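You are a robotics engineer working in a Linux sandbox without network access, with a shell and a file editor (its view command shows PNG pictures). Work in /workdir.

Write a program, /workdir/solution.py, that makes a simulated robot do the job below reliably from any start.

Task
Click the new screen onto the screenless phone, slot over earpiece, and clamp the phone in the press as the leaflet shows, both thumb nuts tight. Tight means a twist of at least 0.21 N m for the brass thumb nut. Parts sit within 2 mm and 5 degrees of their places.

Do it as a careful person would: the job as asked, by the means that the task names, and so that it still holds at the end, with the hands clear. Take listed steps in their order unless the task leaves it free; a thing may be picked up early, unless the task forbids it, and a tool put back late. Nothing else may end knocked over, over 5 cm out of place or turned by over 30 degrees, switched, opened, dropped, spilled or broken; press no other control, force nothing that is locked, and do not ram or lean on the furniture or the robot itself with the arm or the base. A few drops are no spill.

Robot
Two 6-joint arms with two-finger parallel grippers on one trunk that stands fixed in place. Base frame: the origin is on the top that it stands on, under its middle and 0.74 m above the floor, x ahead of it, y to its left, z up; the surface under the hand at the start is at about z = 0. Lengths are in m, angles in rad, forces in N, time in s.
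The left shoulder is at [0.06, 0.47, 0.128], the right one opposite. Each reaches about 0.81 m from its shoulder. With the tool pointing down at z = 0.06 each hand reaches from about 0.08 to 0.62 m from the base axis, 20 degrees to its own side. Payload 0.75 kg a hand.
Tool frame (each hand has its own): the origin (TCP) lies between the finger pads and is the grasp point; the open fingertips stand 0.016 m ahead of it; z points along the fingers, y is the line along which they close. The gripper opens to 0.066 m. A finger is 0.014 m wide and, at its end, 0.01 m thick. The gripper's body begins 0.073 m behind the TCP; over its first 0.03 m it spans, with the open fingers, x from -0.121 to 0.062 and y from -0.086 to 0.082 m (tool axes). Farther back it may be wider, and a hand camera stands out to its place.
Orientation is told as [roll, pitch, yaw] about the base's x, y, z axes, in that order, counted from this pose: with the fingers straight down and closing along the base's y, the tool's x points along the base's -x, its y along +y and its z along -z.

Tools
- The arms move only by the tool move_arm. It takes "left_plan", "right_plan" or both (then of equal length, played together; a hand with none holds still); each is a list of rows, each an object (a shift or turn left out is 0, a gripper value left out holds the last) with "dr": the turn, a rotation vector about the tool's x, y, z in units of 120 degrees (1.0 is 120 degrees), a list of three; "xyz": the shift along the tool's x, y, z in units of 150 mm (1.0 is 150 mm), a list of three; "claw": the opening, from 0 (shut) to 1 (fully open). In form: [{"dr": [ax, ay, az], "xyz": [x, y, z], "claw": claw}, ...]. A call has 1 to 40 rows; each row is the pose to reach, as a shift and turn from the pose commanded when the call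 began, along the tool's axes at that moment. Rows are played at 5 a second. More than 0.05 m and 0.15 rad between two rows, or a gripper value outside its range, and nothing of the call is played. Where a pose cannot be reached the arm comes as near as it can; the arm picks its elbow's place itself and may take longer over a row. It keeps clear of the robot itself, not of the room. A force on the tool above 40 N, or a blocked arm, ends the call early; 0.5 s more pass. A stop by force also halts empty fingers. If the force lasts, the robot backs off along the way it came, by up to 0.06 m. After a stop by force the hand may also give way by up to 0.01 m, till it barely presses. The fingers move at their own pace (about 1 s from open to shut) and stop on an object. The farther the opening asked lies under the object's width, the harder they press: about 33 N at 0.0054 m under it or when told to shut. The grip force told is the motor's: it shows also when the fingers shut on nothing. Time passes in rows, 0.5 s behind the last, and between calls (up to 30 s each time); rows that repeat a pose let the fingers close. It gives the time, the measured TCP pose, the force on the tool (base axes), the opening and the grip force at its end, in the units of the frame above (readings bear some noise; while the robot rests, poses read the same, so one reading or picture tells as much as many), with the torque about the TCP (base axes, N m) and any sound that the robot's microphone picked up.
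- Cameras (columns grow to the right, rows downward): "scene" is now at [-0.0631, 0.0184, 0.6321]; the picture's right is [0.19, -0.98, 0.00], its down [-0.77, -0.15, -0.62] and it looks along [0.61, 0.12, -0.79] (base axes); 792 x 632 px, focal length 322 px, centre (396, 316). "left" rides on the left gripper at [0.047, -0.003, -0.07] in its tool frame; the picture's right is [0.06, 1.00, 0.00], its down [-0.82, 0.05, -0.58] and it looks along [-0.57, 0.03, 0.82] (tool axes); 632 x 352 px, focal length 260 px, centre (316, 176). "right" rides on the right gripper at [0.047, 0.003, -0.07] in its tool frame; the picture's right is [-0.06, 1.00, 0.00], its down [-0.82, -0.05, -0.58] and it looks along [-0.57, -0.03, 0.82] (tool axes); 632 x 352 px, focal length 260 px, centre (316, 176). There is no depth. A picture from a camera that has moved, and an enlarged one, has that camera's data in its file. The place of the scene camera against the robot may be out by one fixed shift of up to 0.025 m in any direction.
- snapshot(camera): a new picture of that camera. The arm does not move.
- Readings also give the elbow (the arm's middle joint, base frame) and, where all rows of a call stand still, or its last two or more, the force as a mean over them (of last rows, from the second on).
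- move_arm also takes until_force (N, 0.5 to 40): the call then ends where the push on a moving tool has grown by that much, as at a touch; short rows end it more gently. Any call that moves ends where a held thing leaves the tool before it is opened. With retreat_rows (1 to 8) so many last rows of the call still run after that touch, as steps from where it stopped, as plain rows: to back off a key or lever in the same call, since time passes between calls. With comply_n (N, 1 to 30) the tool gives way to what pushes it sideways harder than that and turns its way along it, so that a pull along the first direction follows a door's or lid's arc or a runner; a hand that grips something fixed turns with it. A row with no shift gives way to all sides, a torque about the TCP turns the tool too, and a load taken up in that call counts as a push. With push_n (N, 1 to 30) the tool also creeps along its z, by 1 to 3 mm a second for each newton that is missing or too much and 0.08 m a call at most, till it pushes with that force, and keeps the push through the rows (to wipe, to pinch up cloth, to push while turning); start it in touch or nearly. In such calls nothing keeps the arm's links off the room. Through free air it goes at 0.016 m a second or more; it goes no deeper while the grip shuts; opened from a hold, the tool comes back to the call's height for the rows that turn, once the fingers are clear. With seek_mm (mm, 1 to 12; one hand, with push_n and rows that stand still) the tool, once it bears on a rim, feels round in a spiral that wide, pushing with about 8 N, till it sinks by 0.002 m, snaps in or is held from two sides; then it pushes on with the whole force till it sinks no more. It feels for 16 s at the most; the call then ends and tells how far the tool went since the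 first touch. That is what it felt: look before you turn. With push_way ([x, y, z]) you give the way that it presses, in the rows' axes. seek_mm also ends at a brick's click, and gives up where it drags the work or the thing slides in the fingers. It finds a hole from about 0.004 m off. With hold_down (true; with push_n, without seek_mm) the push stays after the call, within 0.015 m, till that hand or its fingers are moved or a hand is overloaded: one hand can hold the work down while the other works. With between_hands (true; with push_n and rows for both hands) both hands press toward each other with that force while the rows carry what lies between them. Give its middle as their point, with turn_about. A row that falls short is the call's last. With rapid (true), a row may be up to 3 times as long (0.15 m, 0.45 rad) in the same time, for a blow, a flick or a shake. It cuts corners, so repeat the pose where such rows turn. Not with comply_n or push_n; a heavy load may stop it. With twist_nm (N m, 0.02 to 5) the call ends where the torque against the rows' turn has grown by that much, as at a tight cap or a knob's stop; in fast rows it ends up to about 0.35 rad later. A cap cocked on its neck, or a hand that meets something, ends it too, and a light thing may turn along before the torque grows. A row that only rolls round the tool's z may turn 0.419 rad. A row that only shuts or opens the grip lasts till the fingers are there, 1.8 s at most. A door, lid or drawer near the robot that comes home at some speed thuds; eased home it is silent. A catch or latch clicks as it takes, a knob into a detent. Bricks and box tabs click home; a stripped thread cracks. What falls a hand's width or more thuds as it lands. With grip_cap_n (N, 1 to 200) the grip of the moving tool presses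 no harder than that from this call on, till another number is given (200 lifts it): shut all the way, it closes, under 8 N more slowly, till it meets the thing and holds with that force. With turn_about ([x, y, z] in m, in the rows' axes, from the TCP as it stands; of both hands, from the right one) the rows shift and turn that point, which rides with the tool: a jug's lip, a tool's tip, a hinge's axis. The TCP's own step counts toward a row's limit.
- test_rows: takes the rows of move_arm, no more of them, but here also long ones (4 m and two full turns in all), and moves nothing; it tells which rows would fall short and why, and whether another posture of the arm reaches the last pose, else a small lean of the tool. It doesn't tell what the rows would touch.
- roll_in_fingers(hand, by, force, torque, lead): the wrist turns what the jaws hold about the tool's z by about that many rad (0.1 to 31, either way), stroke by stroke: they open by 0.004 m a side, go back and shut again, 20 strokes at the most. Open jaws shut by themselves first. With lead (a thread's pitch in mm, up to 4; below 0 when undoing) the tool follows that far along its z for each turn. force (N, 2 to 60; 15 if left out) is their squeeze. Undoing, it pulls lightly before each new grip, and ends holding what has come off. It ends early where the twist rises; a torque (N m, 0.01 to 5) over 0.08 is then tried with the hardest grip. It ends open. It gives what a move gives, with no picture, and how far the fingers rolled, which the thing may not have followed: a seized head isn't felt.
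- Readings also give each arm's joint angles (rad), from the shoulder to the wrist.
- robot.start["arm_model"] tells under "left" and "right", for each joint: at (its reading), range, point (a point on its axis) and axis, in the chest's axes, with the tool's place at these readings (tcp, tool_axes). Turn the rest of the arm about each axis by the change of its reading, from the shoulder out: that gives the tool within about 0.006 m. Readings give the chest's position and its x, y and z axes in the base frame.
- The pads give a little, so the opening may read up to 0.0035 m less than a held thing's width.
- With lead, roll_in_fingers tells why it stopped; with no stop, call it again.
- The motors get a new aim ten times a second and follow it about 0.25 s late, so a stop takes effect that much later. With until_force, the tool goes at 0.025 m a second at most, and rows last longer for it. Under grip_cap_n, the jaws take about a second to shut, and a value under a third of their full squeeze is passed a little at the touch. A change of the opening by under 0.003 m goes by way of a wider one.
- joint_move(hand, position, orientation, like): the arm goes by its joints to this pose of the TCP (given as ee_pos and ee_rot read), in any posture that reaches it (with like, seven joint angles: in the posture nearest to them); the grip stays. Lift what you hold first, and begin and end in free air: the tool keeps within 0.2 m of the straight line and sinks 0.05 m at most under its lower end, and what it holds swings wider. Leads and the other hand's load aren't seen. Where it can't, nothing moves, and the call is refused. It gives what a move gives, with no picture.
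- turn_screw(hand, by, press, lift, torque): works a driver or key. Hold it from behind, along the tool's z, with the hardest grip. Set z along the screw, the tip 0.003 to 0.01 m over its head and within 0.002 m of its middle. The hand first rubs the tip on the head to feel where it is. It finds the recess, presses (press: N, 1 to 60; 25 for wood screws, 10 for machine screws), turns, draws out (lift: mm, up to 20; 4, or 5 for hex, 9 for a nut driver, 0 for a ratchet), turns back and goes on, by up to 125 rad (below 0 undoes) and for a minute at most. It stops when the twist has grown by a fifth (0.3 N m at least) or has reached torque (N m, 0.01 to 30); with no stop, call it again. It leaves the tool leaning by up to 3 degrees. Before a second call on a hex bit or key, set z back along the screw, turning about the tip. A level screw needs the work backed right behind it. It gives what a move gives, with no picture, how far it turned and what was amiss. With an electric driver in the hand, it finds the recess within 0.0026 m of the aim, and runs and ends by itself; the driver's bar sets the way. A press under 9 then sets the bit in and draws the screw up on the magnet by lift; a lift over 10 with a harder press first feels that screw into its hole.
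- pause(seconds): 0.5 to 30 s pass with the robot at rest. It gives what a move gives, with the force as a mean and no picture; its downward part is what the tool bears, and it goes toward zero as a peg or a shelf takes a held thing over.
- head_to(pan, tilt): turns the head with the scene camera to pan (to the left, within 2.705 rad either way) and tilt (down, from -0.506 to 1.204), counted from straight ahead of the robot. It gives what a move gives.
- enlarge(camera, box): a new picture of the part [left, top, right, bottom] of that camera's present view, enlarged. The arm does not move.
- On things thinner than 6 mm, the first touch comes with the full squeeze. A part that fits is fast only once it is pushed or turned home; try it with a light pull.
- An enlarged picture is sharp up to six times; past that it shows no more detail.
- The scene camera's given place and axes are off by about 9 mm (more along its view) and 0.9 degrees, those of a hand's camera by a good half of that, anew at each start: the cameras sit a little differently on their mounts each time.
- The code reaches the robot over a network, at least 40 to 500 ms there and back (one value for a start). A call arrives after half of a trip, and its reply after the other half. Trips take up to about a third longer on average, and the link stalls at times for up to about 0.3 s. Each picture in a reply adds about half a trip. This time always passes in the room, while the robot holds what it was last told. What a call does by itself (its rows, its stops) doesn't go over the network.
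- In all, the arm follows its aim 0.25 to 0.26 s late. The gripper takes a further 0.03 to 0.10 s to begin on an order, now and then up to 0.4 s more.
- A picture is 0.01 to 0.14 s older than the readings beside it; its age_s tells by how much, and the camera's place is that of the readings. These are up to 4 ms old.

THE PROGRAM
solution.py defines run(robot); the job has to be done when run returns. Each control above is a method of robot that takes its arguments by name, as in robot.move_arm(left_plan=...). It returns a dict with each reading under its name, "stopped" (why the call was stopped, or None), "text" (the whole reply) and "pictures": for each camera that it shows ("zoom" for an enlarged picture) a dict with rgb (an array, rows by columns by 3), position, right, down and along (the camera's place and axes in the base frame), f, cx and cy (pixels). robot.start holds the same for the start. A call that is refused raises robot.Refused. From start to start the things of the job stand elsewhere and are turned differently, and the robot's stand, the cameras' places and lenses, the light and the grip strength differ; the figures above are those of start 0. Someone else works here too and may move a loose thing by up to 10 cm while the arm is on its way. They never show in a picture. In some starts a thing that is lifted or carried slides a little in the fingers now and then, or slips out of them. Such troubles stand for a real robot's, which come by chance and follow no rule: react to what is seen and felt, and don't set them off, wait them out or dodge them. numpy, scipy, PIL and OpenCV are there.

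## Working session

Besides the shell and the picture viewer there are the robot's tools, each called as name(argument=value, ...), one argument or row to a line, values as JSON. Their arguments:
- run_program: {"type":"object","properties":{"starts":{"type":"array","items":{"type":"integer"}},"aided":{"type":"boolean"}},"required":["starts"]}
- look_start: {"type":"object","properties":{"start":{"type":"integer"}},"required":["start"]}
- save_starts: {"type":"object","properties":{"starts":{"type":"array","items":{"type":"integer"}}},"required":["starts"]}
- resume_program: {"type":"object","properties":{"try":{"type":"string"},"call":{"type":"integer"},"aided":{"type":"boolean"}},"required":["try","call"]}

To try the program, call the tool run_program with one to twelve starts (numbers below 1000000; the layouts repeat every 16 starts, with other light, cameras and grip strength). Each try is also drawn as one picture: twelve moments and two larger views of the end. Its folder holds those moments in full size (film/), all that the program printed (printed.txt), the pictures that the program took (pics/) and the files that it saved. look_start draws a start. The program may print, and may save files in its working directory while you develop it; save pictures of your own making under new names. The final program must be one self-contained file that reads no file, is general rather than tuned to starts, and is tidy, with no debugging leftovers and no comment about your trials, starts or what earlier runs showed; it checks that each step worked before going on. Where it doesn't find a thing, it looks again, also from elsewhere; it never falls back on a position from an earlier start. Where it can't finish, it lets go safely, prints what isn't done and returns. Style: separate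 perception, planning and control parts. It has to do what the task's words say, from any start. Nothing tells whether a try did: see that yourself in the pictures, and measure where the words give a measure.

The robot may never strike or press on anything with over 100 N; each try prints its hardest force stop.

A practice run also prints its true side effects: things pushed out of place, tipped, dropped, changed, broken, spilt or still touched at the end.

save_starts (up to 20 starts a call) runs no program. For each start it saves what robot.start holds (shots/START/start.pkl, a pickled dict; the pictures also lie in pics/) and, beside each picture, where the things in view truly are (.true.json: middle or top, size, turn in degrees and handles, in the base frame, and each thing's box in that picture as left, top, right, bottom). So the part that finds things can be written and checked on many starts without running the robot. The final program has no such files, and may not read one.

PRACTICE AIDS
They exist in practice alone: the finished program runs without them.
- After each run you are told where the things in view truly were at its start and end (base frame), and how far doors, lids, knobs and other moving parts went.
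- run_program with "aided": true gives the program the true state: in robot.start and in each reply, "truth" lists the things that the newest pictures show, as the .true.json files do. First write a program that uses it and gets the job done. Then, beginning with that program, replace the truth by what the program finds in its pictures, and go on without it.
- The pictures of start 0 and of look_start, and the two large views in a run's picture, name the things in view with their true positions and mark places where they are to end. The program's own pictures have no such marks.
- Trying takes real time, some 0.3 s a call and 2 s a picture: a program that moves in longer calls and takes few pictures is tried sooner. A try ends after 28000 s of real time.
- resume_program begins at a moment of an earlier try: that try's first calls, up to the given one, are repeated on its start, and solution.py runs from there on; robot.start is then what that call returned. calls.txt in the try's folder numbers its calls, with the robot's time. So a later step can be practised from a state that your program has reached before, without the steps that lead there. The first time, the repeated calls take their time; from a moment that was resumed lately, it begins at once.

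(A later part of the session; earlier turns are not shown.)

```bash
cd /workdir && ls && wc -l src/*.py dev/*.py && cat build.sh && cat src/a_head.py src/b_shapes.py
```

```text
build.sh
dev
pics
runs
shots
solution.py
src
start0
   191 src/a_head.py
   144 src/b_shapes.py
   345 src/c_vision.py
   239 src/d_bench.py
   334 src/e_control.py
   151 src/f_plan.py
   471 src/g_job.py
    14 dev/base.py
   136 dev/debug.py
    42 dev/exp1.py
    21 dev/exp10.py
    34 dev/exp11.py
    27 dev/exp12.py
    29 dev/exp13.py
    26 dev/exp14.py
    22 dev/exp15.py
    34 dev/exp2.py
    12 dev/exp3.py
     9 dev/exp4.py
    21 dev/exp5.py
    19 dev/exp6.py
    14 dev/exp7.py
    31 dev/exp8.py
    15 dev/exp9.py
    12 dev/fingers_dev.py
    27 dev/kin.py
    19 dev/mont.py
    29 dev/parfit.py
    38 dev/plan_all.py
    64 dev/shapes_dev.py
    24 dev/util.py
  2594 total
#!/bin/bash
# build.sh final | build.sh dev [RESUME tuple] [LAST] [experiment file]
cd /workdir
cat src/*.py > solution.py
if [ "$1" != final ]; then
  cat dev/debug.py >> solution.py
  echo "RESUME = ${2:-None}" >> solution.py; echo "LAST = ${3:-99}" >> solution.py
  [ -n "$4" ] && cat "$4" >> solution.py
fi
python3 -c "compile(open('/workdir/solution.py').read(),'s','exec')" && wc -l solution.py
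"""Fit a new screen to a phone and clamp it in the screen press.

The program has four parts: geometry (poses and the shapes of the things),
perception (finding those shapes in pictures), control (moving the soft arms
precisely) and planning (grasps and the steps of the leaflet).
"""
import re
from collections import namedtuple
from itertools import product

import cv2
import numpy as np
from scipy.spatial import ConvexHull
from scipy.spatial.transform import Rotation

MM = 1e-3
DEG = np.pi / 180


# =============================================================================
# Geometry
# =============================================================================

def pose(position=(0, 0, 0), turn=(0, 0, 0)):
    """A 4 x 4 pose from a position and a rotation vector."""
    T = np.eye(4)
    T[:3, :3] = cv2.Rodrigues(np.array(turn, float))[0]
    T[:3, 3] = position
    return T


def inv(T):
    out = np.eye(4)
    out[:3, :3] = T[:3, :3].T
    out[:3, 3] = -T[:3, :3].T @ T[:3, 3]
    return out


def between(A, B):
    """Shift and turn (six numbers) from pose A to pose B, in A's axes."""
    D = inv(A) @ B
    return np.r_[D[:3, 3], Rotation.from_matrix(D[:3, :3]).as_rotvec()]


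def moved(T, step):
    """The pose T after a shift and turn in its own axes."""
    return T @ pose(step[:3], step[3:])


def shifted(T, shift):
    """The pose T after a shift in the base's axes."""
    return pose(shift) @ T


def raised(T, height):
    return shifted(T, (0, 0, height))


def apply(T, points):
    return np.asarray(points, float) @ T[:3, :3].T + T[:3, 3]


def flat(x, y, z, yaw):
    return pose((x, y, z), (0, 0, yaw))


def yaw_of(T):
    return np.arctan2(T[1, 0], T[0, 0])


def tilt_of(T):
    return np.arccos(np.clip(T[2, 2], -1, 1))


def wrap(angle):
    return (angle + np.pi) % (2 * np.pi) - np.pi


def norm(v):
    return float(np.linalg.norm(v))


def spread(xy, z, tilt, yaw):
    """Standard deviations of a pose, given in mm and degrees."""
    return np.array([xy * MM, xy * MM, z * MM, tilt * DEG, tilt * DEG, yaw * DEG])


ANY = (0, 0, 0)
LIGHTER = (0.58, 0.58, 0.58)
DARKER = (-0.58, -0.58, -0.58)
BLUER = (-0.7, 0, 0.7)
LESS_RED = (-0.8, 0.6, 0)
REDDER = (1, 0, 0)


class Shape:
    """What a camera can see of a thing. Sizes are given in mm and kept in m.

    Edges are points with a tangent. Their contrast is the change of colour
    from the left of the tangent to its right, or ANY. Rods are upright
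    cylinders, whose outline depends on the view. Solids hide what is behind
    them. Patches (class, weight, x0, x1, y0, y1) tell the colours from above.
    """

    def __init__(self, length=0.0, width=0.0, top=0.0, symmetry=np.pi):
        self.length, self.width, self.top = length * MM, width * MM, top * MM
        self.symmetry = symmetry
        self.edges = np.zeros((0, 10))
        self.rods = []
        self.solids = []
        self.corners = []
        self.patches = []

    def _add(self, points, tangents, contrast, weight):
        rest = np.tile(np.r_[contrast, weight], (len(points), 1))
        self.edges = np.vstack([self.edges, np.c_[points * MM, tangents, rest]])

    def line(self, a, b, count, contrast=ANY, weight=1.0):
        a, b = np.array(a, float), np.array(b, float)
        t = (np.arange(count) + 0.8) / (count + 0.6)
        self._add(a + t[:, None] * (b - a), np.tile((b - a) / norm(b - a), (count, 1)), contrast, weight)

    def ring(self, x, y, z, radius, count, contrast=ANY, weight=1.0, start=0.0, sweep=2 * np.pi):
        a = start + sweep * (np.arange(count) + 0.5) / count
        points = np.c_[x + radius * np.cos(a), y + radius * np.sin(a), np.full(count, z)]
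        self._add(points, np.c_[-np.sin(a), np.cos(a), np.zeros(count)], contrast, weight)

    def frame(self, x0, x1, y0, y1, z, counts, contrast=ANY, weight=1.0, corner=0.0):
        """A level rectangle, with round corners if their radius is given."""
        c = corner
        self.line((x0 + c, y0, z), (x1 - c, y0, z), counts[0], contrast, weight)
        self.line((x1, y0 + c, z), (x1, y1 - c, z), counts[1], contrast, weight)
        self.line((x1 - c, y1, z), (x0 + c, y1, z), counts[0], contrast, weight)
        self.line((x0, y1 - c, z), (x0, y0 + c, z), counts[1], contrast, weight)
        if c:
            for k, (x, y) in enumerate([(x1 - c, y1 - c), (x0 + c, y1 - c), (x0 + c, y0 + c), (x1 - c, y0 + c)]):
                self.ring(x, y, z, c, 3, contrast, weight, k * np.pi / 2, np.pi / 2)

    def rod(self, x, y, z0, z1, radius, count, weight=1.0):
        self.rods.append((x * MM, y * MM, z0 * MM, z1 * MM, radius * MM, count, weight))

    def hull(self, points):
        self.corners.append(np.array(points, float) * MM)
        self.solids.append(np.unique(ConvexHull(self.corners[-1]).equations.round(7), axis=0))

    def block(self, x0, x1, y0, y1, z0, z1, corner=0.0):
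        c = 0.6 * corner
        outline = [(x, y) for x in (x0 + c, x1 - c) for y in (y0, y1)]
        outline += [(x, y) for x in (x0, x1) for y in (y0 + c, y1 - c)]
        self.hull([(x, y, z) for x, y in outline for z in (z0, z1)])

    def drum(self, x, y, z0, z1, radius):
        angles = np.arange(16) * np.pi / 8
        self.hull([(x + radius * np.cos(a), y + radius * np.sin(a), z) for a in angles for z in (z0, z1)])

    def edges_from(self, eye):
        """All edges, with the rods' outlines as seen from a point."""
        parts = [self.edges]
        for x, y, z0, z1, radius, count, weight in self.rods:
            bearing = np.arctan2(eye[1] - y, eye[0] - x)
            half = np.arccos(min(1.0, radius / max(np.hypot(eye[0] - x, eye[1] - y), 1e-6)))
            for a in (bearing - half, bearing + half):
                rows = np.tile([x + radius * np.cos(a), y + radius * np.sin(a), 0, 0, 0, 1, *ANY, weight], (count, 1))
                rows[:, 2] = z0 + (z1 - z0) * (np.arange(count) + 0.5) / count
                parts.append(rows)
        return np.vstack(parts)


class Body:
    """A shape (or a camera) with its pose, which may ride on another body."""

    def __init__(self, name, shape=None, local=None, parent=None):
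        self.name, self.shape, self.parent = name, shape, parent
        self.local = np.eye(4) if local is None else local

    @property
    def world(self):
        return self.local if self.parent is None else self.parent.world @ self.local

    def attach(self, parent):
        world = self.world
        self.parent = parent
        self.put(world)

    def put(self, world):
        self.local = world if self.parent is None else inv(self.parent.world) @ world

    def rides_on(self, other):
        return self is other or (self.parent is not None and self.parent.rides_on(other))


STUD_X, STUD_TOP, RIB_TOP = 84 * MM, 61 * MM, 14 * MM
THREAD_LEAD = 1.25 * MM / (2 * np.pi)
FINGER_TIP = np.array([4.0, 0, 15.8]) * MM
FULL_GAP = 66 * MM


def surround(colour, half_length, half_width, weight):
    """Patches that ask for another colour all round a rectangle."""
    x, y = half_length, half_width
    boxes = [(-x, x, y + 5, y + 9), (-x, x, -y - 9, -y - 5), (x + 5, x + 9, -y, y), (-x - 9, -x - 5, -y, y)]
    return [(colour, -weight / 4, *box) for box in boxes]


def press_shape():
    x, y = 111.65, 45.25
    s = Shape(2 * x, 2 * y, 14)
    s.frame(-x, x, -y, y, 13.3, (30, 14))
    s.frame(-x, x, -y, y, 0.5, (14, 6), weight=0.3)
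    s.block(-x, x, -y, y, 0, 13.3)
    for k in (-1, 1):
        s.line((k * 133.5, -11.7, 5.5), (k * 133.5, 11.7, 5.5), 5)
        for j in (-1, 1):
            s.line((k * x, j * 11.7, 5.5), (k * 133.5, j * 11.7, 5.5), 4)
        s.ring(k * 124, 0, 8.8, 4.5, 10, weight=0.5)
        s.block(k * x, k * 133.5, -11.7, 11.7, 0, 5.4)
        s.rod(k * 84, 0, 15, 58.8, 3.9, 16)
        s.ring(k * 84, 0, 13.8, 3.9, 12)
        s.ring(k * 84, 0, 43.6, 3.9, 12, weight=0.5)
        s.ring(k * 84, 0, 60.8, 2.9, 12)
        s.drum(k * 84, 0, 13.8, 58.8, 3.9)
    s.patches = [('grey', 1, -108, 108, -42, 42)] + surround('grey', 111, 45, 0.9)
    return s


def mould_shape():
    x, y, floor, wall = 96.9, 25.9, 7.7, 11.8
    s = Shape(2 * x, 2 * y, 8)
    s.block(-x, x, -y, y, 0, floor)
    for k in (-1, 1):
        s.ring(k * 84, 0, floor, 4.87, 16)
        for z, weight in ((floor, 1), (0.2, 0.4)):
            s.line((k * x, -y, z), (k * x, y, z), 10, weight=weight)
            s.line((-48.8, k * y, z), (48.8, k * y, z), 18, weight=weight)
            for j in (-1, 1):
                s.line((k * 65.7, j * y, z), (k * x, j * y, z), 6, weight=weight)
        for end in (64, 65.7):
            s.line((k * end, -30, wall), (k * end, 30, wall), 8, weight=0.5)
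        s.block(k * 48.8, k * 65.7, -32.8, 32.8, 0, floor)
        s.block(k * 64, k * 65.7, -32.8, 32.8, 0, wall)
        for j in (-1, 1):
            s.line((k * 48.8, j * 32.8, wall), (k * 65.7, j * 32.8, wall), 4)
            s.line((k * 48.8, j * 32.8, 0.2), (k * 65.7, j * 32.8, 0.2), 4, weight=0.4)
            s.line((k * 48.8, j * 31, wall), (k * 64, j * 31, wall), 3, weight=0.4)
            s.line((k * 48.8, j * y, floor), (k * 48.8, j * 30, floor), 2)
            s.block(k * 48.8, k * 65.7, j * 31, j * 32.8, 0, wall)
    s.patches = [('green', 1, -94, 94, -22, 22)] + surround('green', 97, 29, 0.5)
    return s


def slab_shape(x, y, top, colour):
    """The pad or the plate: a slab with a hole for each stud."""
    s = Shape(2 * x, 2 * y, top)
    s.frame(-x, x, -y, y, top - 0.3, (32, 12))
    s.frame(-x, x, -y, y, 0.25, (24, 8), weight=0.4)
    s.block(-x, x, -y, y, 0, top - 0.3)
    for k in (-1, 1):
        s.ring(k * 84, 0, top - 0.3, 4.85, 16)
    s.patches = [(colour, 1, 3 - x, x - 3, 3 - y, y - 3)] + surround(colour, x, y + 3, 0.8)
    return s


def phone_shape():
    """The open phone, with its earpiece toward -x."""
    x, y, floor = 62.45, 29.42, 5.5
    s = Shape(2 * x, 2 * y, floor, symmetry=2 * np.pi)
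    s.frame(-x, x, -y, y, 6.7, (18, 8), LESS_RED, 0.5, corner=7.9)
    s.frame(-58.67, 58.67, -25.58, 25.58, floor, (18, 8), DARKER, 0.7, corner=4.7)
    s.frame(-22.05, 46.1, -20, 20, floor, (16, 10), LIGHTER)
    s.frame(-44.1, -30.1, -14, 14, floor, (4, 8), BLUER)
    s.frame(-56.1, -51.1, -8, 8, floor, (1, 4), LIGHTER)
    s.ring(-53.6, 15, floor, 2.3, 8, LIGHTER)
    s.block(-x, x, -y, y, 0, floor, corner=7.9)
    s.patches = [('brass', 0.6, -42, -32, -12, 12), ('dim', 0.4, -19, 43, -17, 17), ('brass', -0.5, -24, 50, -22, 22),
                 ('brass', -0.3, -58, -50, -20, 20), ('dark', -0.2, -28, -25, -20, 20), ('dark', -0.2, 49, 55, -20, 20)]
    return s


def screen_shape():
    """The screen, with its slot toward -x."""
    x, y, top = 61, 28.13, 2
    s = Shape(2 * x, 2 * y, top, symmetry=2 * np.pi)
    s.frame(-x, x, -y, y, top, (18, 10), DARKER, 0.7, corner=7)
    s.frame(-45.76, 45.76, -25.3, 25.3, top, (20, 12), LIGHTER)
    s.frame(47.8, 57.7, -26.8, -15, top, (3, 3), REDDER)
    s.frame(-54.75, -51.9, -5.5, 5.5, top, (0, 3), LIGHTER)
    s.ring(-53.3, 14.9, top, 1.57, 6, LIGHTER)
    s.block(-x, x, -y, y, 0, top, corner=7)
    s.patches = [('dim', 0.35, -42, 42, -22, 22), ('white', 0.2, -58, -49, -24, -10), ('white', 0.2, 49, 58, -8, 24),
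                 ('green', 0.25, 50, 56, -24, -16), ('green', -0.3, -58, 44, -24, 24), ('white', -0.2, -42, 42, -22, 22)]
    return s


def nut_shape():
    s = Shape(30, 30, 16, symmetry=0)
    s.ring(0, 0, 15.55, 15, 40)
    s.ring(0, 0, 15.55, 4.35, 16)
    s.ring(0, 0, 4.2, 15, 32, weight=0.6)
    s.rod(0, 0, 5, 14.5, 15, 4, 0.5)
    s.drum(0, 0, 4.2, 15.55, 15)
    s.patches = [('brass', 1, -10, 10, -10, 10)] + surround('brass', 15, 15, 0.7)
    return s


def finger_shape(k):
    """The finger on the tool's side k (1 or -1), in the tool's axes with the gripper shut."""
    s = Shape()
    s.line((8, -k * 0.13, 15.85), (-0.84, -k * 0.2, 15.72), 10)
    s.line((-0.84, -k * 0.2, 15.72), (-18.88, k * 4.73, -35), 30)
    s.line((8.82, k * 2.0, 15.84), (16.1, k * 17.4, -20), 30)
    s.line((2.4, k * 1.9, -1.3), (7.16, k * 4.15, -25), 12)
    return s


def blade_shape(k):
    """The room that a finger takes, a little widened."""
    s = Shape()
    s.hull([(x, k * y, z) for x, y, z in [(-1.5, -0.8, 16.5), (9.6, -0.8, 16.5), (-1.5, 2.8, 16.5), (9.6, 2.8, 16.5),
                                         (-27, 6, -55), (-27, 28, -55), (24, 6, -55), (24, 30, -55),
                                         (18, 20, -22), (-15, 20, -22)]])
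    s.block(10, 27, k * 3, k * 27, -55, -30)
    s.block(-30, 28, k * 3, k * 45, -75, -55)
    return s


def gripper_shape():
    """The room that the gripper's body takes: rail, housing, camera and wrist."""
    s = Shape()
    s.block(-30, 30, -86, 86, -105, -73)
    s.block(-121, -30, -30, 30, -150, -73)
    s.hull([(x, y, z) for x, z in [(30, -82), (64, -58), (77, -77), (43, -101)] for y in (-22, 22)])
    s.block(-40, 40, -45, 45, -240, -105)
    return s
```

```bash
cd /workdir && cat src/c_vision.py
```

```text
# =============================================================================
# Perception
# =============================================================================

def ramp(x, low, high):
    return np.clip((x - low) / (high - low), 0, 1)


class View:
    """One picture and the camera body that took it."""

    def __init__(self, picture, camera):
        self.camera = camera
        self.rgb = np.ascontiguousarray(picture['rgb'][:, :, :3], np.float32)
        self.f = float(picture['f'])
        self.centre = np.array([picture['cx'], picture['cy']], float) - 0.5
        self.size = np.array(self.rgb.shape[1::-1])
        self._maps = {}

    def project(self, points):
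        local = apply(inv(self.camera.world), points)
        depth = np.maximum(local[..., 2], 1e-3)
        return self.centre + self.f * local[..., :2] / depth[..., None], local

    def inside(self, pixels, margin=3):
        return np.all((pixels >= margin) & (pixels <= self.size - 1 - margin), axis=-1)

    def smooth(self, sigma):
        if sigma not in self._maps:
            self._maps[sigma] = cv2.GaussianBlur(self.rgb, (0, 0), sigma)
        return self._maps[sigma]

    def colour(self, name):
        """How much each pixel (0 to 1) belongs to a colour class."""
        if name not in self._maps:
            r, g, b = np.moveaxis(self.smooth(0.7), 2, 0) + 6
            value = np.maximum(np.maximum(r, g), b)
            light = max(np.percentile(value, 85), 120)
            warmth = (r - b) / value
            if name == 'green':
                out = ramp((g - r) / g, 0.15, 0.3) * ramp((g - b) / g, 0.03, 0.12)
            elif name == 'red':
                out = ramp((r - g) / r, 0.47, 0.57)
            elif name == 'brass':
                out = ramp((g - b) / g, 0.32, 0.44) * ramp((r - g) / r, 0.55, 0.47) * ramp((r - g) / r, -0.15, -0.05)
            elif name == 'dark':
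                out = ramp(value / light, 0.46, 0.24) * ramp(np.abs(warmth), 0.5, 0.35)
            elif name == 'dim':
                out = ramp(value / light, 0.75, 0.5) * ramp(np.abs(warmth), 0.5, 0.35)
            elif name == 'white':
                out = ramp(np.minimum(g, b) / light, 0.55, 0.8)
            else:
                usual = np.percentile(warmth[value > 0.6 * light], 75)
                out = ramp(usual - warmth, 0.06, 0.12) * ramp(value / light, 0.35, 0.45) * ramp((g - r) / g, 0.25, 0.15)
            self._maps[name] = out.astype(np.float32)
        return self._maps[name]

    def ridges(self):
        """Edge strength (0 to 1) for eight directions of the edge's normal."""
        if 'ridges' not in self._maps:
            image = self.smooth(1.0)
            scale = 8 * (image.mean(axis=2, keepdims=True) + 40)
            gx, gy = cv2.Sobel(image, -1, 1, 0) / scale, cv2.Sobel(image, -1, 0, 1) / scale
            xx, xy, yy = (gx * gx).sum(2), (gx * gy).sum(2), (gy * gy).sum(2)
            maps = []
            for a in np.arange(8) * np.pi / 8:
                across = np.maximum(xx * np.cos(a) ** 2 + 2 * xy * np.cos(a) * np.sin(a) + yy * np.sin(a) ** 2, 0)
                strength = np.maximum(np.sqrt(across) - 1.5 * np.sqrt(np.maximum(xx + yy - across, 0)) - 0.008, 0)
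                maps.append((strength / (strength + 0.03)).astype(np.float32))
            self._maps['ridges'] = maps
        return self._maps['ridges']


def hidden(points, eye, bodies):
    """Which of the points the bodies' solids hide from the eye."""
    out = np.zeros(len(points), bool)
    for body in bodies:
        T = inv(body.world)
        start, end = apply(T, points), apply(T, eye)
        for planes in body.shape.solids:
            a = start @ planes[:, :3].T + planes[:, 3] + 0.12 * MM
            b = planes[:, :3] @ end + planes[:, 3] + 0.12 * MM
            if np.all(b < 0):
                continue
            cross = a / np.where(np.abs(a - b) < 1e-12, 1e-12, a - b)
            enter = np.where(a > 0, np.where(b > 0, 2.0, cross), 0.0).max(axis=1)
            leave = np.where((a <= 0) & (b > 0), cross, 1.0).min(axis=1)
            out |= enter < leave
    return out


class Sight:
    """The edges of one body that one view should show."""

    def __init__(self, view, body, blockers):
        self.view, self.body = view, body
        eye = view.camera.world[:3, 3]
        edges = body.shape.edges_from(apply(inv(body.world), eye))
        points = apply(body.world, edges[:, :3])
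        pixels, local = view.project(points)
        keep = np.flatnonzero(view.inside(pixels) & (local[:, 2] > 0.01))
        self.index = keep[~hidden(points[keep], eye, set(blockers) | {body})]
        self.edges = edges[self.index]
        self.found = np.zeros((len(self.index), 2))
        self.trust = np.zeros(len(self.index))
        self.update()

    def update(self):
        T = self.body.world
        self.points = apply(T, self.edges[:, :3])
        self.pixels, local = self.view.project(self.points)
        ahead = self.view.project(self.points + 1e-4 * self.edges[:, 3:6] @ T[:3, :3].T)[0] - self.pixels
        self.tangent = ahead / np.maximum(np.linalg.norm(ahead, axis=1, keepdims=True), 1e-9)
        self.normal = np.c_[-self.tangent[:, 1], self.tangent[:, 0]]
        self.per_mm = self.view.f * MM / np.maximum(local[:, 2], 0.01)

    def measure(self, reach):
        """Look across each edge, up to reach (mm), for the nearest clear step in colour."""
        if not len(self.edges):
            return
        window = np.maximum(reach * self.per_mm, 1.5)
        step = max(0.5, window.max() / 24)
        offsets = step * np.arange(-int(window.max() / step) - 3, int(window.max() / step) + 4)
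        image = self.view.smooth(0.6 if step < 1 else 1.2)
        across = self.pixels[:, None] + offsets[None, :, None] * self.normal[:, None]
        strips = []
        for along in (-1.5, 0.0, 1.5):
            at = (across + along * self.tangent[:, None]).astype(np.float32)
            strips.append(cv2.remap(image, at[..., 0], at[..., 1], cv2.INTER_CUBIC, borderMode=cv2.BORDER_REPLICATE))
        profile = sum(strips) / 3
        slope = np.gradient(profile, step, axis=1)
        contrast = self.edges[:, 6:9]
        strength = np.where(contrast.any(axis=1)[:, None], np.einsum('nlc,nc->nl', slope, contrast),
                            np.linalg.norm(slope, axis=2))
        askew = np.linalg.norm(strips[2] - strips[0], axis=2) / 3
        clear = np.maximum(strength - askew - 1.5, 0) / (profile.mean(axis=2) + 40)
        clear = clear / (clear + 0.04)
        peak = np.zeros(strength.shape, bool)
        peak[:, 1:-1] = (strength[:, 1:-1] >= strength[:, :-2]) & (strength[:, 1:-1] > strength[:, 2:])
        peak &= (np.abs(offsets) <= window[:, None]) & self.view.inside(across, 1)
        worth = peak * clear * np.exp(-(offsets / window[:, None]) ** 2)
        rows, best = np.arange(len(worth)), np.clip(worth.argmax(axis=1), 1, len(offsets) - 2)
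        before, middle, after = (strength[rows, best + k] for k in (-1, 0, 1))
        fine = np.clip(0.5 * (before - after) / np.minimum(before - 2 * middle + after, -1e-6), -0.5, 0.5)
        self.found = self.pixels + (offsets[best] + fine * step)[:, None] * self.normal
        self.trust = np.where(worth[rows, best] > 0.05, clear[rows, best], 0.0)

    def misses(self):
        return np.einsum('ni,ni->n', self.found - self.pixels, self.normal)

    def agreement(self):
        """The share of the expected edges that the picture shows in their place."""
        if len(self.edges) < 8:
            return 0.0
        good = (self.trust > 0) & (np.abs(self.misses()) < np.maximum(0.9, 0.35 * self.per_mm))
        return float(np.average(good, weights=self.edges[:, 9]))


def image_motion(view, body, points, free):
    """How the points' pixels move with each free body's six pose numbers."""
    camera = view.camera.world
    local = apply(inv(camera), points)
    depth = np.maximum(local[:, 2], 0.01)
    lens = np.zeros((len(points), 2, 3))
    lens[:, 0, 0] = lens[:, 1, 1] = view.f / depth
    lens[:, :, 2] = -view.f * local[:, :2] / depth[:, None] ** 2
    lens = lens @ camera[:3, :3].T
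    J = np.zeros((len(points), 2, 6 * len(free)))
    for k, mover in enumerate(free):
        sign = int(body.rides_on(mover)) - int(view.camera.rides_on(mover))
        if sign:
            T = mover.world
            J[:, :, 6 * k:6 * k + 3] = sign * lens @ T[:3, :3]
            J[:, :, 6 * k + 3:6 * k + 6] = sign * np.cross((points - T[:3, 3])[:, None], lens) @ T[:3, :3]
    return J


class Fit:
    """Moves free bodies until their shapes lie on the pictures.

    pairs lists (view, body); free maps a body to the spread of its pose about
    where it is now; blockers are the bodies that may hide edges.
    """

    def __init__(self, pairs, free, blockers):
        self.pairs, self.free, self.blockers = pairs, list(free), blockers
        self.start = [body.local.copy() for body in self.free]
        self.sigma = np.concatenate([free[body] for body in self.free])
        self.sights = []

    def offset(self):
        return np.concatenate([between(T, body.local) for T, body in zip(self.start, self.free)])

    def step(self, change):
        for k, body in enumerate(self.free):
            body.local = moved(body.local, change[6 * k:6 * k + 6])

    def undo(self):
        for T, body in zip(self.start, self.free):
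            body.local = T.copy()

    def look(self):
        self.sights = [Sight(view, body, self.blockers) for view, body in self.pairs]
        return self.sights

    def search(self, blurs=(5.0, 2.5, 1.2), trials=3000):
        """A random search over blurred edge and colour maps (blurs in mm), for poses that are far off."""
        rng = np.random.default_rng(0)
        width = None
        for blur in blurs:
            terms = [term for sight in self.look() for term in self._search_terms(sight, blur)]
            if not terms:
                break
            stiffness = sum(np.einsum('nia,nib->ab', J, J) / scale ** 2 for _, _, J, _, _, scale in terms)
            stiffness /= sum(len(term[1]) for term in terms)
            for reach, count in ((width, 2 * trials), (blur, trials)):
                precision = np.diag(self.sigma ** -2.0) + (stiffness / reach ** 2 if reach else 0)
                root = np.linalg.cholesky(np.linalg.inv(precision))
                if reach == width:
                    best = np.zeros(len(self.sigma))
                changes = best + np.vstack([0 * best, rng.standard_normal((count, len(best))) @ root.T])
                score = -0.006 * (((changes + self.offset()) / self.sigma) ** 2).sum(axis=1)
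                score += self._search_score(terms, changes.astype(np.float32))
                best = changes[score.argmax()]
            self.step(best)
            width = blur * 1.1
        return self

    def _search_terms(self, sight, blur):
        view, body = sight.view, sight.body
        if len(sight.edges) < 6:
            return
        scale = float(np.median(sight.per_mm))
        shrink = max(1, int(blur * scale / 2))
        sigma = max(0.6 * blur * scale / shrink, 0.6)

        def soften(image, grow):
            if grow:
                image = cv2.dilate(image, np.ones((2 * int(0.4 * blur * scale) + 1,) * 2, np.uint8))
            small = cv2.resize(image, None, fx=1 / shrink, fy=1 / shrink, interpolation=cv2.INTER_AREA)
            return cv2.GaussianBlur(small, (0, 0), sigma)

        def term(maps, layer, points, weights):
            pixels = (view.project(points)[0] + 0.5) / shrink
            return maps, pixels, image_motion(view, body, points, self.free) / shrink, layer, weights, scale / shrink

        some = slice(None, None, max(1, len(sight.edges) // 120))
        layer = np.round(np.arctan2(sight.normal[some, 1], sight.normal[some, 0]) * 8 / np.pi).astype(int) % 8
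        weights = sight.edges[some, 9]
        yield term(np.array([soften(m, True) for m in view.ridges()]), layer, sight.points[some], weights / weights.sum())
        for name, weight, x0, x1, y0, y1 in body.shape.patches:
            grid = np.array([(x * MM, y * MM, body.shape.top) for x in np.linspace(x0, x1, 7) for y in np.linspace(y0, y1, 3)])
            points = apply(body.world, grid)
            others = [b for b in self.blockers if b is not body]
            points = points[view.inside(view.project(points)[0]) & ~hidden(points, view.camera.world[:3, 3], others)]
            if len(points):
                yield term(soften(view.colour(name), False)[None], 0, points, np.full(len(points), 0.6 * weight / len(grid)))

    @staticmethod
    def _search_score(terms, changes):
        score = 0
        for maps, pixels, J, layer, weights, _ in terms:
            at = (pixels.reshape(-1) + changes @ J.reshape(-1, J.shape[2]).T.astype(np.float32)).astype(int)
            u, v = np.clip(at[:, 0::2], 0, maps.shape[2] - 1), np.clip(at[:, 1::2], 0, maps.shape[1] - 1)
            score = score + maps[layer, v, u] @ weights
        return score

    def refine(self, reaches=(3.0, 2.0, 1.2, 0.8, 0.5, 0.5)):
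        """Robust least squares on the edges, in ever narrower windows (mm)."""
        for k, reach in enumerate(reaches):
            if k in (0, len(reaches) - 2):
                self.look()
            for sight in self.sights:
                sight.measure(reach)
            for _ in range(3):
                H, g = np.diag(self.sigma ** -2.0), -self.offset() / self.sigma ** 2
                for sight in self.sights:
                    J = np.einsum('ni,nia->na', sight.normal, image_motion(sight.view, sight.body, sight.points, self.free))
                    miss, weight = sight.misses(), self.weights(sight, reach)
                    H, g = H + J.T @ (J * weight[:, None]), g + J.T @ (weight * miss)
                self.step(np.linalg.solve(H, g))
                for sight in self.sights:
                    sight.update()
        return self

    @staticmethod
    def weights(sight, reach):
        soft = np.maximum(0.35 * reach * sight.per_mm, 0.45)
        noise = 0.5 ** 2 + (0.2 * sight.per_mm) ** 2
        return sight.trust * sight.edges[:, 9] / noise / (1 + (sight.misses() / soft) ** 2)

    def agreement(self, body=None, view=None):
        """The worst agreement among the sights of this body or view that show enough."""
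        shares = [s.agreement() for s in self.sights
                  if body in (None, s.body) and view in (None, s.view) and len(s.edges) >= 8]
        return min(shares, default=0.0)

    def overall(self, view, bodies):
        """The agreement of all that a view should show of these bodies, or None if that is too little."""
        sights = [s for s in self.sights if s.view is view and s.body in bodies]
        counts = [len(s.edges) * (len(s.edges) >= 8) for s in sights]
        return float(np.average([s.agreement() for s in sights], weights=counts)) if sum(counts) >= 25 else None


def candidates(view, shape, height, area, count=3):
    """The best places (score, pose) for a shape that lies flat in an area (x0, x1, y0, y1), by its colours."""
    cell = 3 * MM if shape.length > 0.05 else 1.5 * MM
    margin = int((shape.length / 2 + 15 * MM) / cell)
    corners = np.array([(x, y) for x in area[:2] for y in area[2:]])
    lens = np.array([[view.f, 0, view.centre[0]], [0, view.f, view.centre[1]], [0, 0, 1]]) @ inv(view.camera.world)[:3]
    found = []
    for yaw in np.arange(0, max(shape.symmetry, DEG), 5 * DEG):
        plane = flat(0, 0, height + shape.top, yaw)
        low, high = (corners @ plane[:2, :2]).min(axis=0), (corners @ plane[:2, :2]).max(axis=0)
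        n, m = ((high - low) / cell).astype(int) + 1
        grid = np.array([[0, cell, low[0] - margin * cell], [cell, 0, low[1] - margin * cell], [0, 0, 0], [0, 0, 1]])
        sums = {name: cv2.integral(cv2.warpPerspective(view.colour(name), lens @ plane @ grid, (m + 2 * margin, n + 2 * margin),
                                                       flags=cv2.INTER_LINEAR | cv2.WARP_INVERSE_MAP))
                for name in {patch[0] for patch in shape.patches}}
        i, j = np.mgrid[:n, :m].reshape(2, -1)
        score = np.ones(len(i))
        for name, weight, *box in shape.patches:
            i0, i1, j0, j1 = np.round(np.array(box) * MM / cell).astype(int) + margin + (0, 1, 0, 1)
            S = sums[name]
            if len(i) == n * m:
                total = (S[i1:i1 + n, j1:j1 + m] - S[i0:i0 + n, j1:j1 + m] - S[i1:i1 + n, j0:j0 + m] + S[i0:i0 + n, j0:j0 + m]).ravel()
                keep = total > 0.3 * (i1 - i0) * (j1 - j0)
                i, j, score, total = i[keep], j[keep], score[keep], total[keep]
            else:
                total = S[i + i1, j + j1] - S[i + i0, j + j1] - S[i + i1, j + j0] + S[i + i0, j + j0]
            mean = np.clip(total / ((i1 - i0) * (j1 - j0)), 0, 1)
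            score *= (0.04 + 0.96 * (mean if weight > 0 else 1 - mean)) ** abs(weight)
        ground = (low + cell * np.c_[i, j]) @ plane[:2, :2].T
        score[((ground < area[0::2]) | (ground > area[1::2])).any(axis=1)] = 0
        for _ in range(count if len(i) else 0):
            k = score.argmax()
            found.append((float(score[k]), flat(*ground[k], height, yaw)))
            score[np.hypot(i - i[k], j - j[k]) < 0.7 * shape.width / cell] = 0
    best = []
    for score, T in sorted(found, key=lambda item: -item[0]):
        if len(best) < count and score > 0.1 and all(norm(T[:3, 3] - other[:3, 3]) > 0.7 * shape.width for _, other in best):
            best.append((score, T))
    return best
```

```bash
cd /workdir && cat src/d_bench.py
```

```text
class Trouble(Exception):
    """Something did not go as planned."""


def camera_pose(picture):
    u, _, v = np.linalg.svd(np.c_[picture['right'], picture['down'], picture['along']])
    T = pose(picture['position'])
    T[:3, :3] = u @ v
    return T


class Bench:
    """Keeps track of where the things are, with the scene camera and the hands' cameras."""

    PRESS_AREA = (0.15, 0.48, -0.3, 0.3)
    WHOLE_AREA = (-0.05, 0.62, -0.62, 0.62)

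    def __init__(self, robot, arms):
        self.robot, self.arms = robot, arms
        self.scene = Body('scene camera', local=camera_pose(robot.start['pictures']['scene']))
        self.overview = View(robot.start['pictures']['scene'], self.scene)
        self.press = Body('press', press_shape())
        self.mould = Body('mould', mould_shape())
        self.phone = Body('phone', phone_shape())
        self.screen = Body('screen', screen_shape())
        self.pad = Body('pad', slab_shape(96.9, 28.0, 8, 'dark'))
        self.plate = Body('plate', slab_shape(99.85, 27.05, 10, 'red'))
        self.nuts = [Body('nut', nut_shape()) for _ in range(2)]
        self.loose = [self.mould, self.plate, self.pad, self.screen, self.phone] + self.nuts
        self.known = []
        self.stack = [self.press]

    def blockers(self):
        return self.known + [body for arm in self.arms for body in arm.bulk]

    # ----- pictures -----

    def new_overview(self):
        self.overview = View(self.robot.snapshot(camera='scene')['pictures']['scene'], self.scene)

    def zoom(self, T, shape, margin=25 * MM):
        """An enlarged scene picture round a shape at a pose."""
        pixels = self.overview.project(apply(T, np.vstack(shape.corners)))[0]
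        size = self.overview.size
        border = margin * self.overview.f / norm(T[:3, 3] - self.scene.world[:3, 3])
        box = size * np.clip(((np.ptp(pixels, axis=0) + 2 * border) / size).max(), 1 / 6, 1)
        corner = np.clip((pixels.min(axis=0) + pixels.max(axis=0) - box) / 2, 0, size - box)
        reply = self.robot.enlarge(camera='scene', box=[int(v) for v in np.r_[corner, corner + box]])
        return View(reply['pictures']['zoom'], self.scene)

    # ----- finding things from afar -----

    def survey(self):
        """Find the press and the loose parts. Their known heights correct the scene camera."""
        self.new_overview()
        views = {self.press: self.find_press()}
        for part in self.loose:
            views[part] = self.find(part)
        self.level_scene({body: view for body, view in views.items() if view is not None})

    def find_press(self):
        found = []
        for _, T in candidates(self.overview, self.press.shape, 0, self.PRESS_AREA, 4):
            self.press.local, given = T, self.scene.local.copy()
            view = self.zoom(T, self.press.shape, 35 * MM)
            fit = Fit([(view, self.press)], {self.press: spread(12, 18, 0.8, 4)}, []).search((6, 3, 1.5)).refine()
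            found.append((fit.agreement(), self.press.local, view))
            if fit.agreement() > 0.7:
                break
        agreement, self.press.local, view = max(found, key=lambda item: item[0], default=(0, None, None))
        if agreement < 0.5:
            raise Trouble('the press is not to be seen')
        self.known.append(self.press)
        self.move_all(raised(np.eye(4), -self.press.world[2, 3]))
        return view

    def move_all(self, change):
        for body in [self.scene] + self.known:
            if body.parent is None:
                body.local = change @ body.local

    def level_scene(self, views):
        """Tilt and lift the whole scene so that the things that lie flat come to their heights."""
        rows, misses = [], []
        for body in views:
            x, y, z = body.world[:3, 3]
            height = 0 if body is self.press or body in self.nuts else RIB_TOP
            if body is not self.mould and tilt_of(body.world) < 3 * DEG and abs(z - height) < 10 * MM:
                weight = 0.3 if body in self.nuts else 1.0
                rows.append(weight * np.array([1, y, -x]))
                misses.append(weight * (height - z))
        rows, misses = np.vstack([rows, [[0, 0.07, 0], [0, 0, 0.07]]]), np.r_[misses, 0, 0]
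        lift, roll, pitch = np.linalg.lstsq(rows, misses, rcond=None)[0]
        self.move_all(pose((0, 0, lift), (roll, pitch, 0)))
        self.press.local = flat(*self.press.world[:2, 3], 0, yaw_of(self.press.world))
        Fit([(views[self.press], self.press)], {self.press: spread(2, 1.5, 0.1, 0.5)}, self.blockers()).refine()

    def places(self, part, view, on_press):
        """Where a part may lie by its colours: on the bench, or else on the press."""
        yield from candidates(view, part.shape, 2 * MM if part in self.nuts else RIB_TOP - 4 * MM, self.WHOLE_AREA, 4)
        if on_press:
            x, y = self.press.world[:2, 3]
            for height in (28 * MM, 48 * MM):
                yield from candidates(view, part.shape, height, (x - 0.07, x + 0.07, y - 0.13, y + 0.13), 2)

    def find(self, part, close=None, on_press=False):
        """Look for a loose part in the overview or in a hand's view. Gives the view that shows it, or None."""
        self.forget(part)
        found = []
        for _, T in self.places(part, close or self.overview, on_press):
            if self.taken(T, part):
                continue
            view = close or self.zoom(T, part.shape)
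            for tilt in (2, 9):
                part.local = T
                sigma = spread(8, 8, tilt, 5) if part.shape.symmetry else spread(5, 5, tilt / 2, 0.01)
                fit = Fit([(view, part)], {part: sigma}, self.blockers()).search((6, 3, 1.5)).refine()
                found.append((fit.agreement(), part.local, view))
                if fit.agreement() > 0.8:
                    break
            if fit.agreement() > 0.8:
                break
        agreement, T, view = max(found, key=lambda item: item[0], default=(0, None, None))
        if agreement < 0.55:
            return None
        part.local = T
        self.known.append(part)
        return view

    def taken(self, T, part):
        """Whether this place belongs to a part that could be mistaken for the given one."""
        rivals = self.nuts + [self.phone] if part in self.nuts else []
        for other in rivals:
            if other in self.known:
                x, y, _ = np.abs(apply(inv(other.world), T[:3, 3]))
                if x < other.shape.length / 2 and y < other.shape.width / 2:
                    return True
        return False

    def forget(self, part):
        part.attach(None)
        self.known = [body for body in self.known if body is not part]
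        self.stack = [body for body in self.stack if body is not part]

    def is_bare(self, T, shape):
        """Whether the overview shows nothing but the table where a shape would lie."""
        x, y = shape.length / 2 + 10 * MM, shape.width / 2 + 20 * MM
        grid = [(a, b, 0) for a in np.linspace(-x, x, 21) for b in np.linspace(-y, y, 11)]
        pixels = self.overview.project(apply(T, grid))[0]
        if not self.overview.inside(pixels).all():
            return False
        u, v = pixels.round().astype(int).T
        return np.mean(sum(self.overview.colour(name)[v, u] for name in ('grey', 'dark', 'green', 'red', 'brass'))) < 0.02

    # ----- measuring from nearby -----

    def sight_part(self, arm, part, wide):
        """Measure the hand against a part that lies before it. Tells whether the part is there."""
        view = arm.picture()
        for search in sorted({wide, True}):
            free = {arm.hand: spread(10, 8, 3, 3) if search else spread(2, 2, 0.7, 0.7)}
            fit = Fit([(view, part)], free, self.blockers())
            if search:
                fit.search((8, 4, 2))
            off = fit.refine().offset()
            if fit.agreement() > 0.6 and norm(off[:3]) < 20 * MM and norm(off[3:]) < 9 * DEG:
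                arm.learn()
                return True
            fit.undo()
        return False

    @staticmethod
    def shows(view, body):
        return bool(view.inside(view.project(body.world[:3, 3])[0]))

    def align_with_arm(self, arm):
        """Remove the scene camera's sideways error, from a hand's look at the press."""
        view, read = arm.picture(), arm.hand.world
        pairs = [(view, body) for body in self.known if self.shows(view, body)]
        best = (0, None)
        for shift in [(0, 0)] + [(x, y) for x in (-0.018, 0.018) for y in (-0.018, 0.018)]:
            arm.hand.local = shifted(read, (*shift, 0))
            fit = Fit(pairs, {arm.hand: spread(14, 8, 3, 3)}, self.blockers()).search((10, 5, 2.5)).refine()
            best = max(best, (fit.agreement(self.press), arm.hand.local), key=lambda item: item[0])
            if best[0] > 0.7:
                break
        if best[0] < 0.5:
            arm.hand.local = read
            return False
        change = pose((*(read - best[1])[:2, 3], 0))
        self.move_all(change)
        arm.hand.local = change @ best[1]
        arm.learn()
        return True

    def sight_nut(self, arm, nut):
        """Measure the hand against the press, and how high a nut stands on its stud."""
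        close, far = arm.picture(), self.zoom(self.press.world, self.press.shape, 10 * MM)
        below = [body for body in self.stack if body is not nut]
        Fit([(close, body) for body in below], {arm.hand: spread(5, 5, 2, 2)}, self.blockers()).search((5, 2.5, 1.2)).refine()
        Fit([(close, nut), (far, nut)], {nut: spread(0.1, 3, 0.1, 0.01)}, self.blockers()).search((2.5, 1.2))
        free = {arm.hand: spread(2, 2, 0.7, 0.7), self.scene: spread(0.1, 0.1, 0.02, 0.02), nut: spread(0.1, 1, 0.1, 0.01)}
        fit = Fit([(view, body) for view in (close, far) for body in below + [nut]], free, self.blockers())
        fit.refine((2.0, 1.2, 0.8, 0.5, 0.5))
        if fit.agreement(nut, close) < 0.6 or (fit.overall(close, below) or 0) < 0.45:
            arm.read(arm.reply)
            return False
        arm.learn()
        return True

    def sight_stack(self, arm, part, wide):
        """Measure the hand, and a part that is held or lies there, against the press and what is on it."""
        close, far = arm.picture(), self.zoom(self.press.world, self.press.shape, 10 * MM)
        below = [body for body in self.stack if body is not part]
        for search in sorted({wide, True}):
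            before = [(body, body.local) for body in [arm.hand, part, self.scene] + below]
            if search:
                own = spread(4, 3, 5, 3) if part.shape.symmetry else spread(3, 3, 5, 0.01)
                if part.rides_on(arm.hand):
                    Fit([(close, part)], {part: own}, self.blockers()).search((5, 2.5, 1.2)).refine()
                pairs = [(close, body) for body in below] + ([(far, part)] if part.rides_on(arm.hand) else [])
                Fit(pairs, {arm.hand: spread(7, 6, 2, 2)}, self.blockers()).search((6, 3, 1.5)).refine()
                if not part.rides_on(arm.hand):
                    Fit([(close, part), (far, part)], {part: own}, self.blockers()).search((5, 2.5, 1.2))
            free = {arm.hand: spread(2, 2, 0.7, 0.7) if search else spread(0.5, 0.3, 0.2, 0.2),
                    self.scene: spread(0.1, 0.1, 0.02, 0.02),
                    part: spread(1, 1, 1, 0.7 if part.shape.symmetry else 0.01)}
            free.update({body: spread(0.3, 0.05, 0.03, 0.2 if body.shape.symmetry else 0.01) for body in below[1:]})
            fit = Fit([(view, body) for view in (close, far) for body in below + [part]], free, self.blockers())
            fit.refine((2.0, 1.2, 0.8, 0.5, 0.5))
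            ties = [share for share in (fit.overall(close, below), fit.overall(far, [part])) if share is not None]
            if fit.agreement(part, close) > 0.55 and ties and min(ties) > 0.45:
                arm.learn()
                return True
            for body, local in before:
                body.local = local
        return False
```

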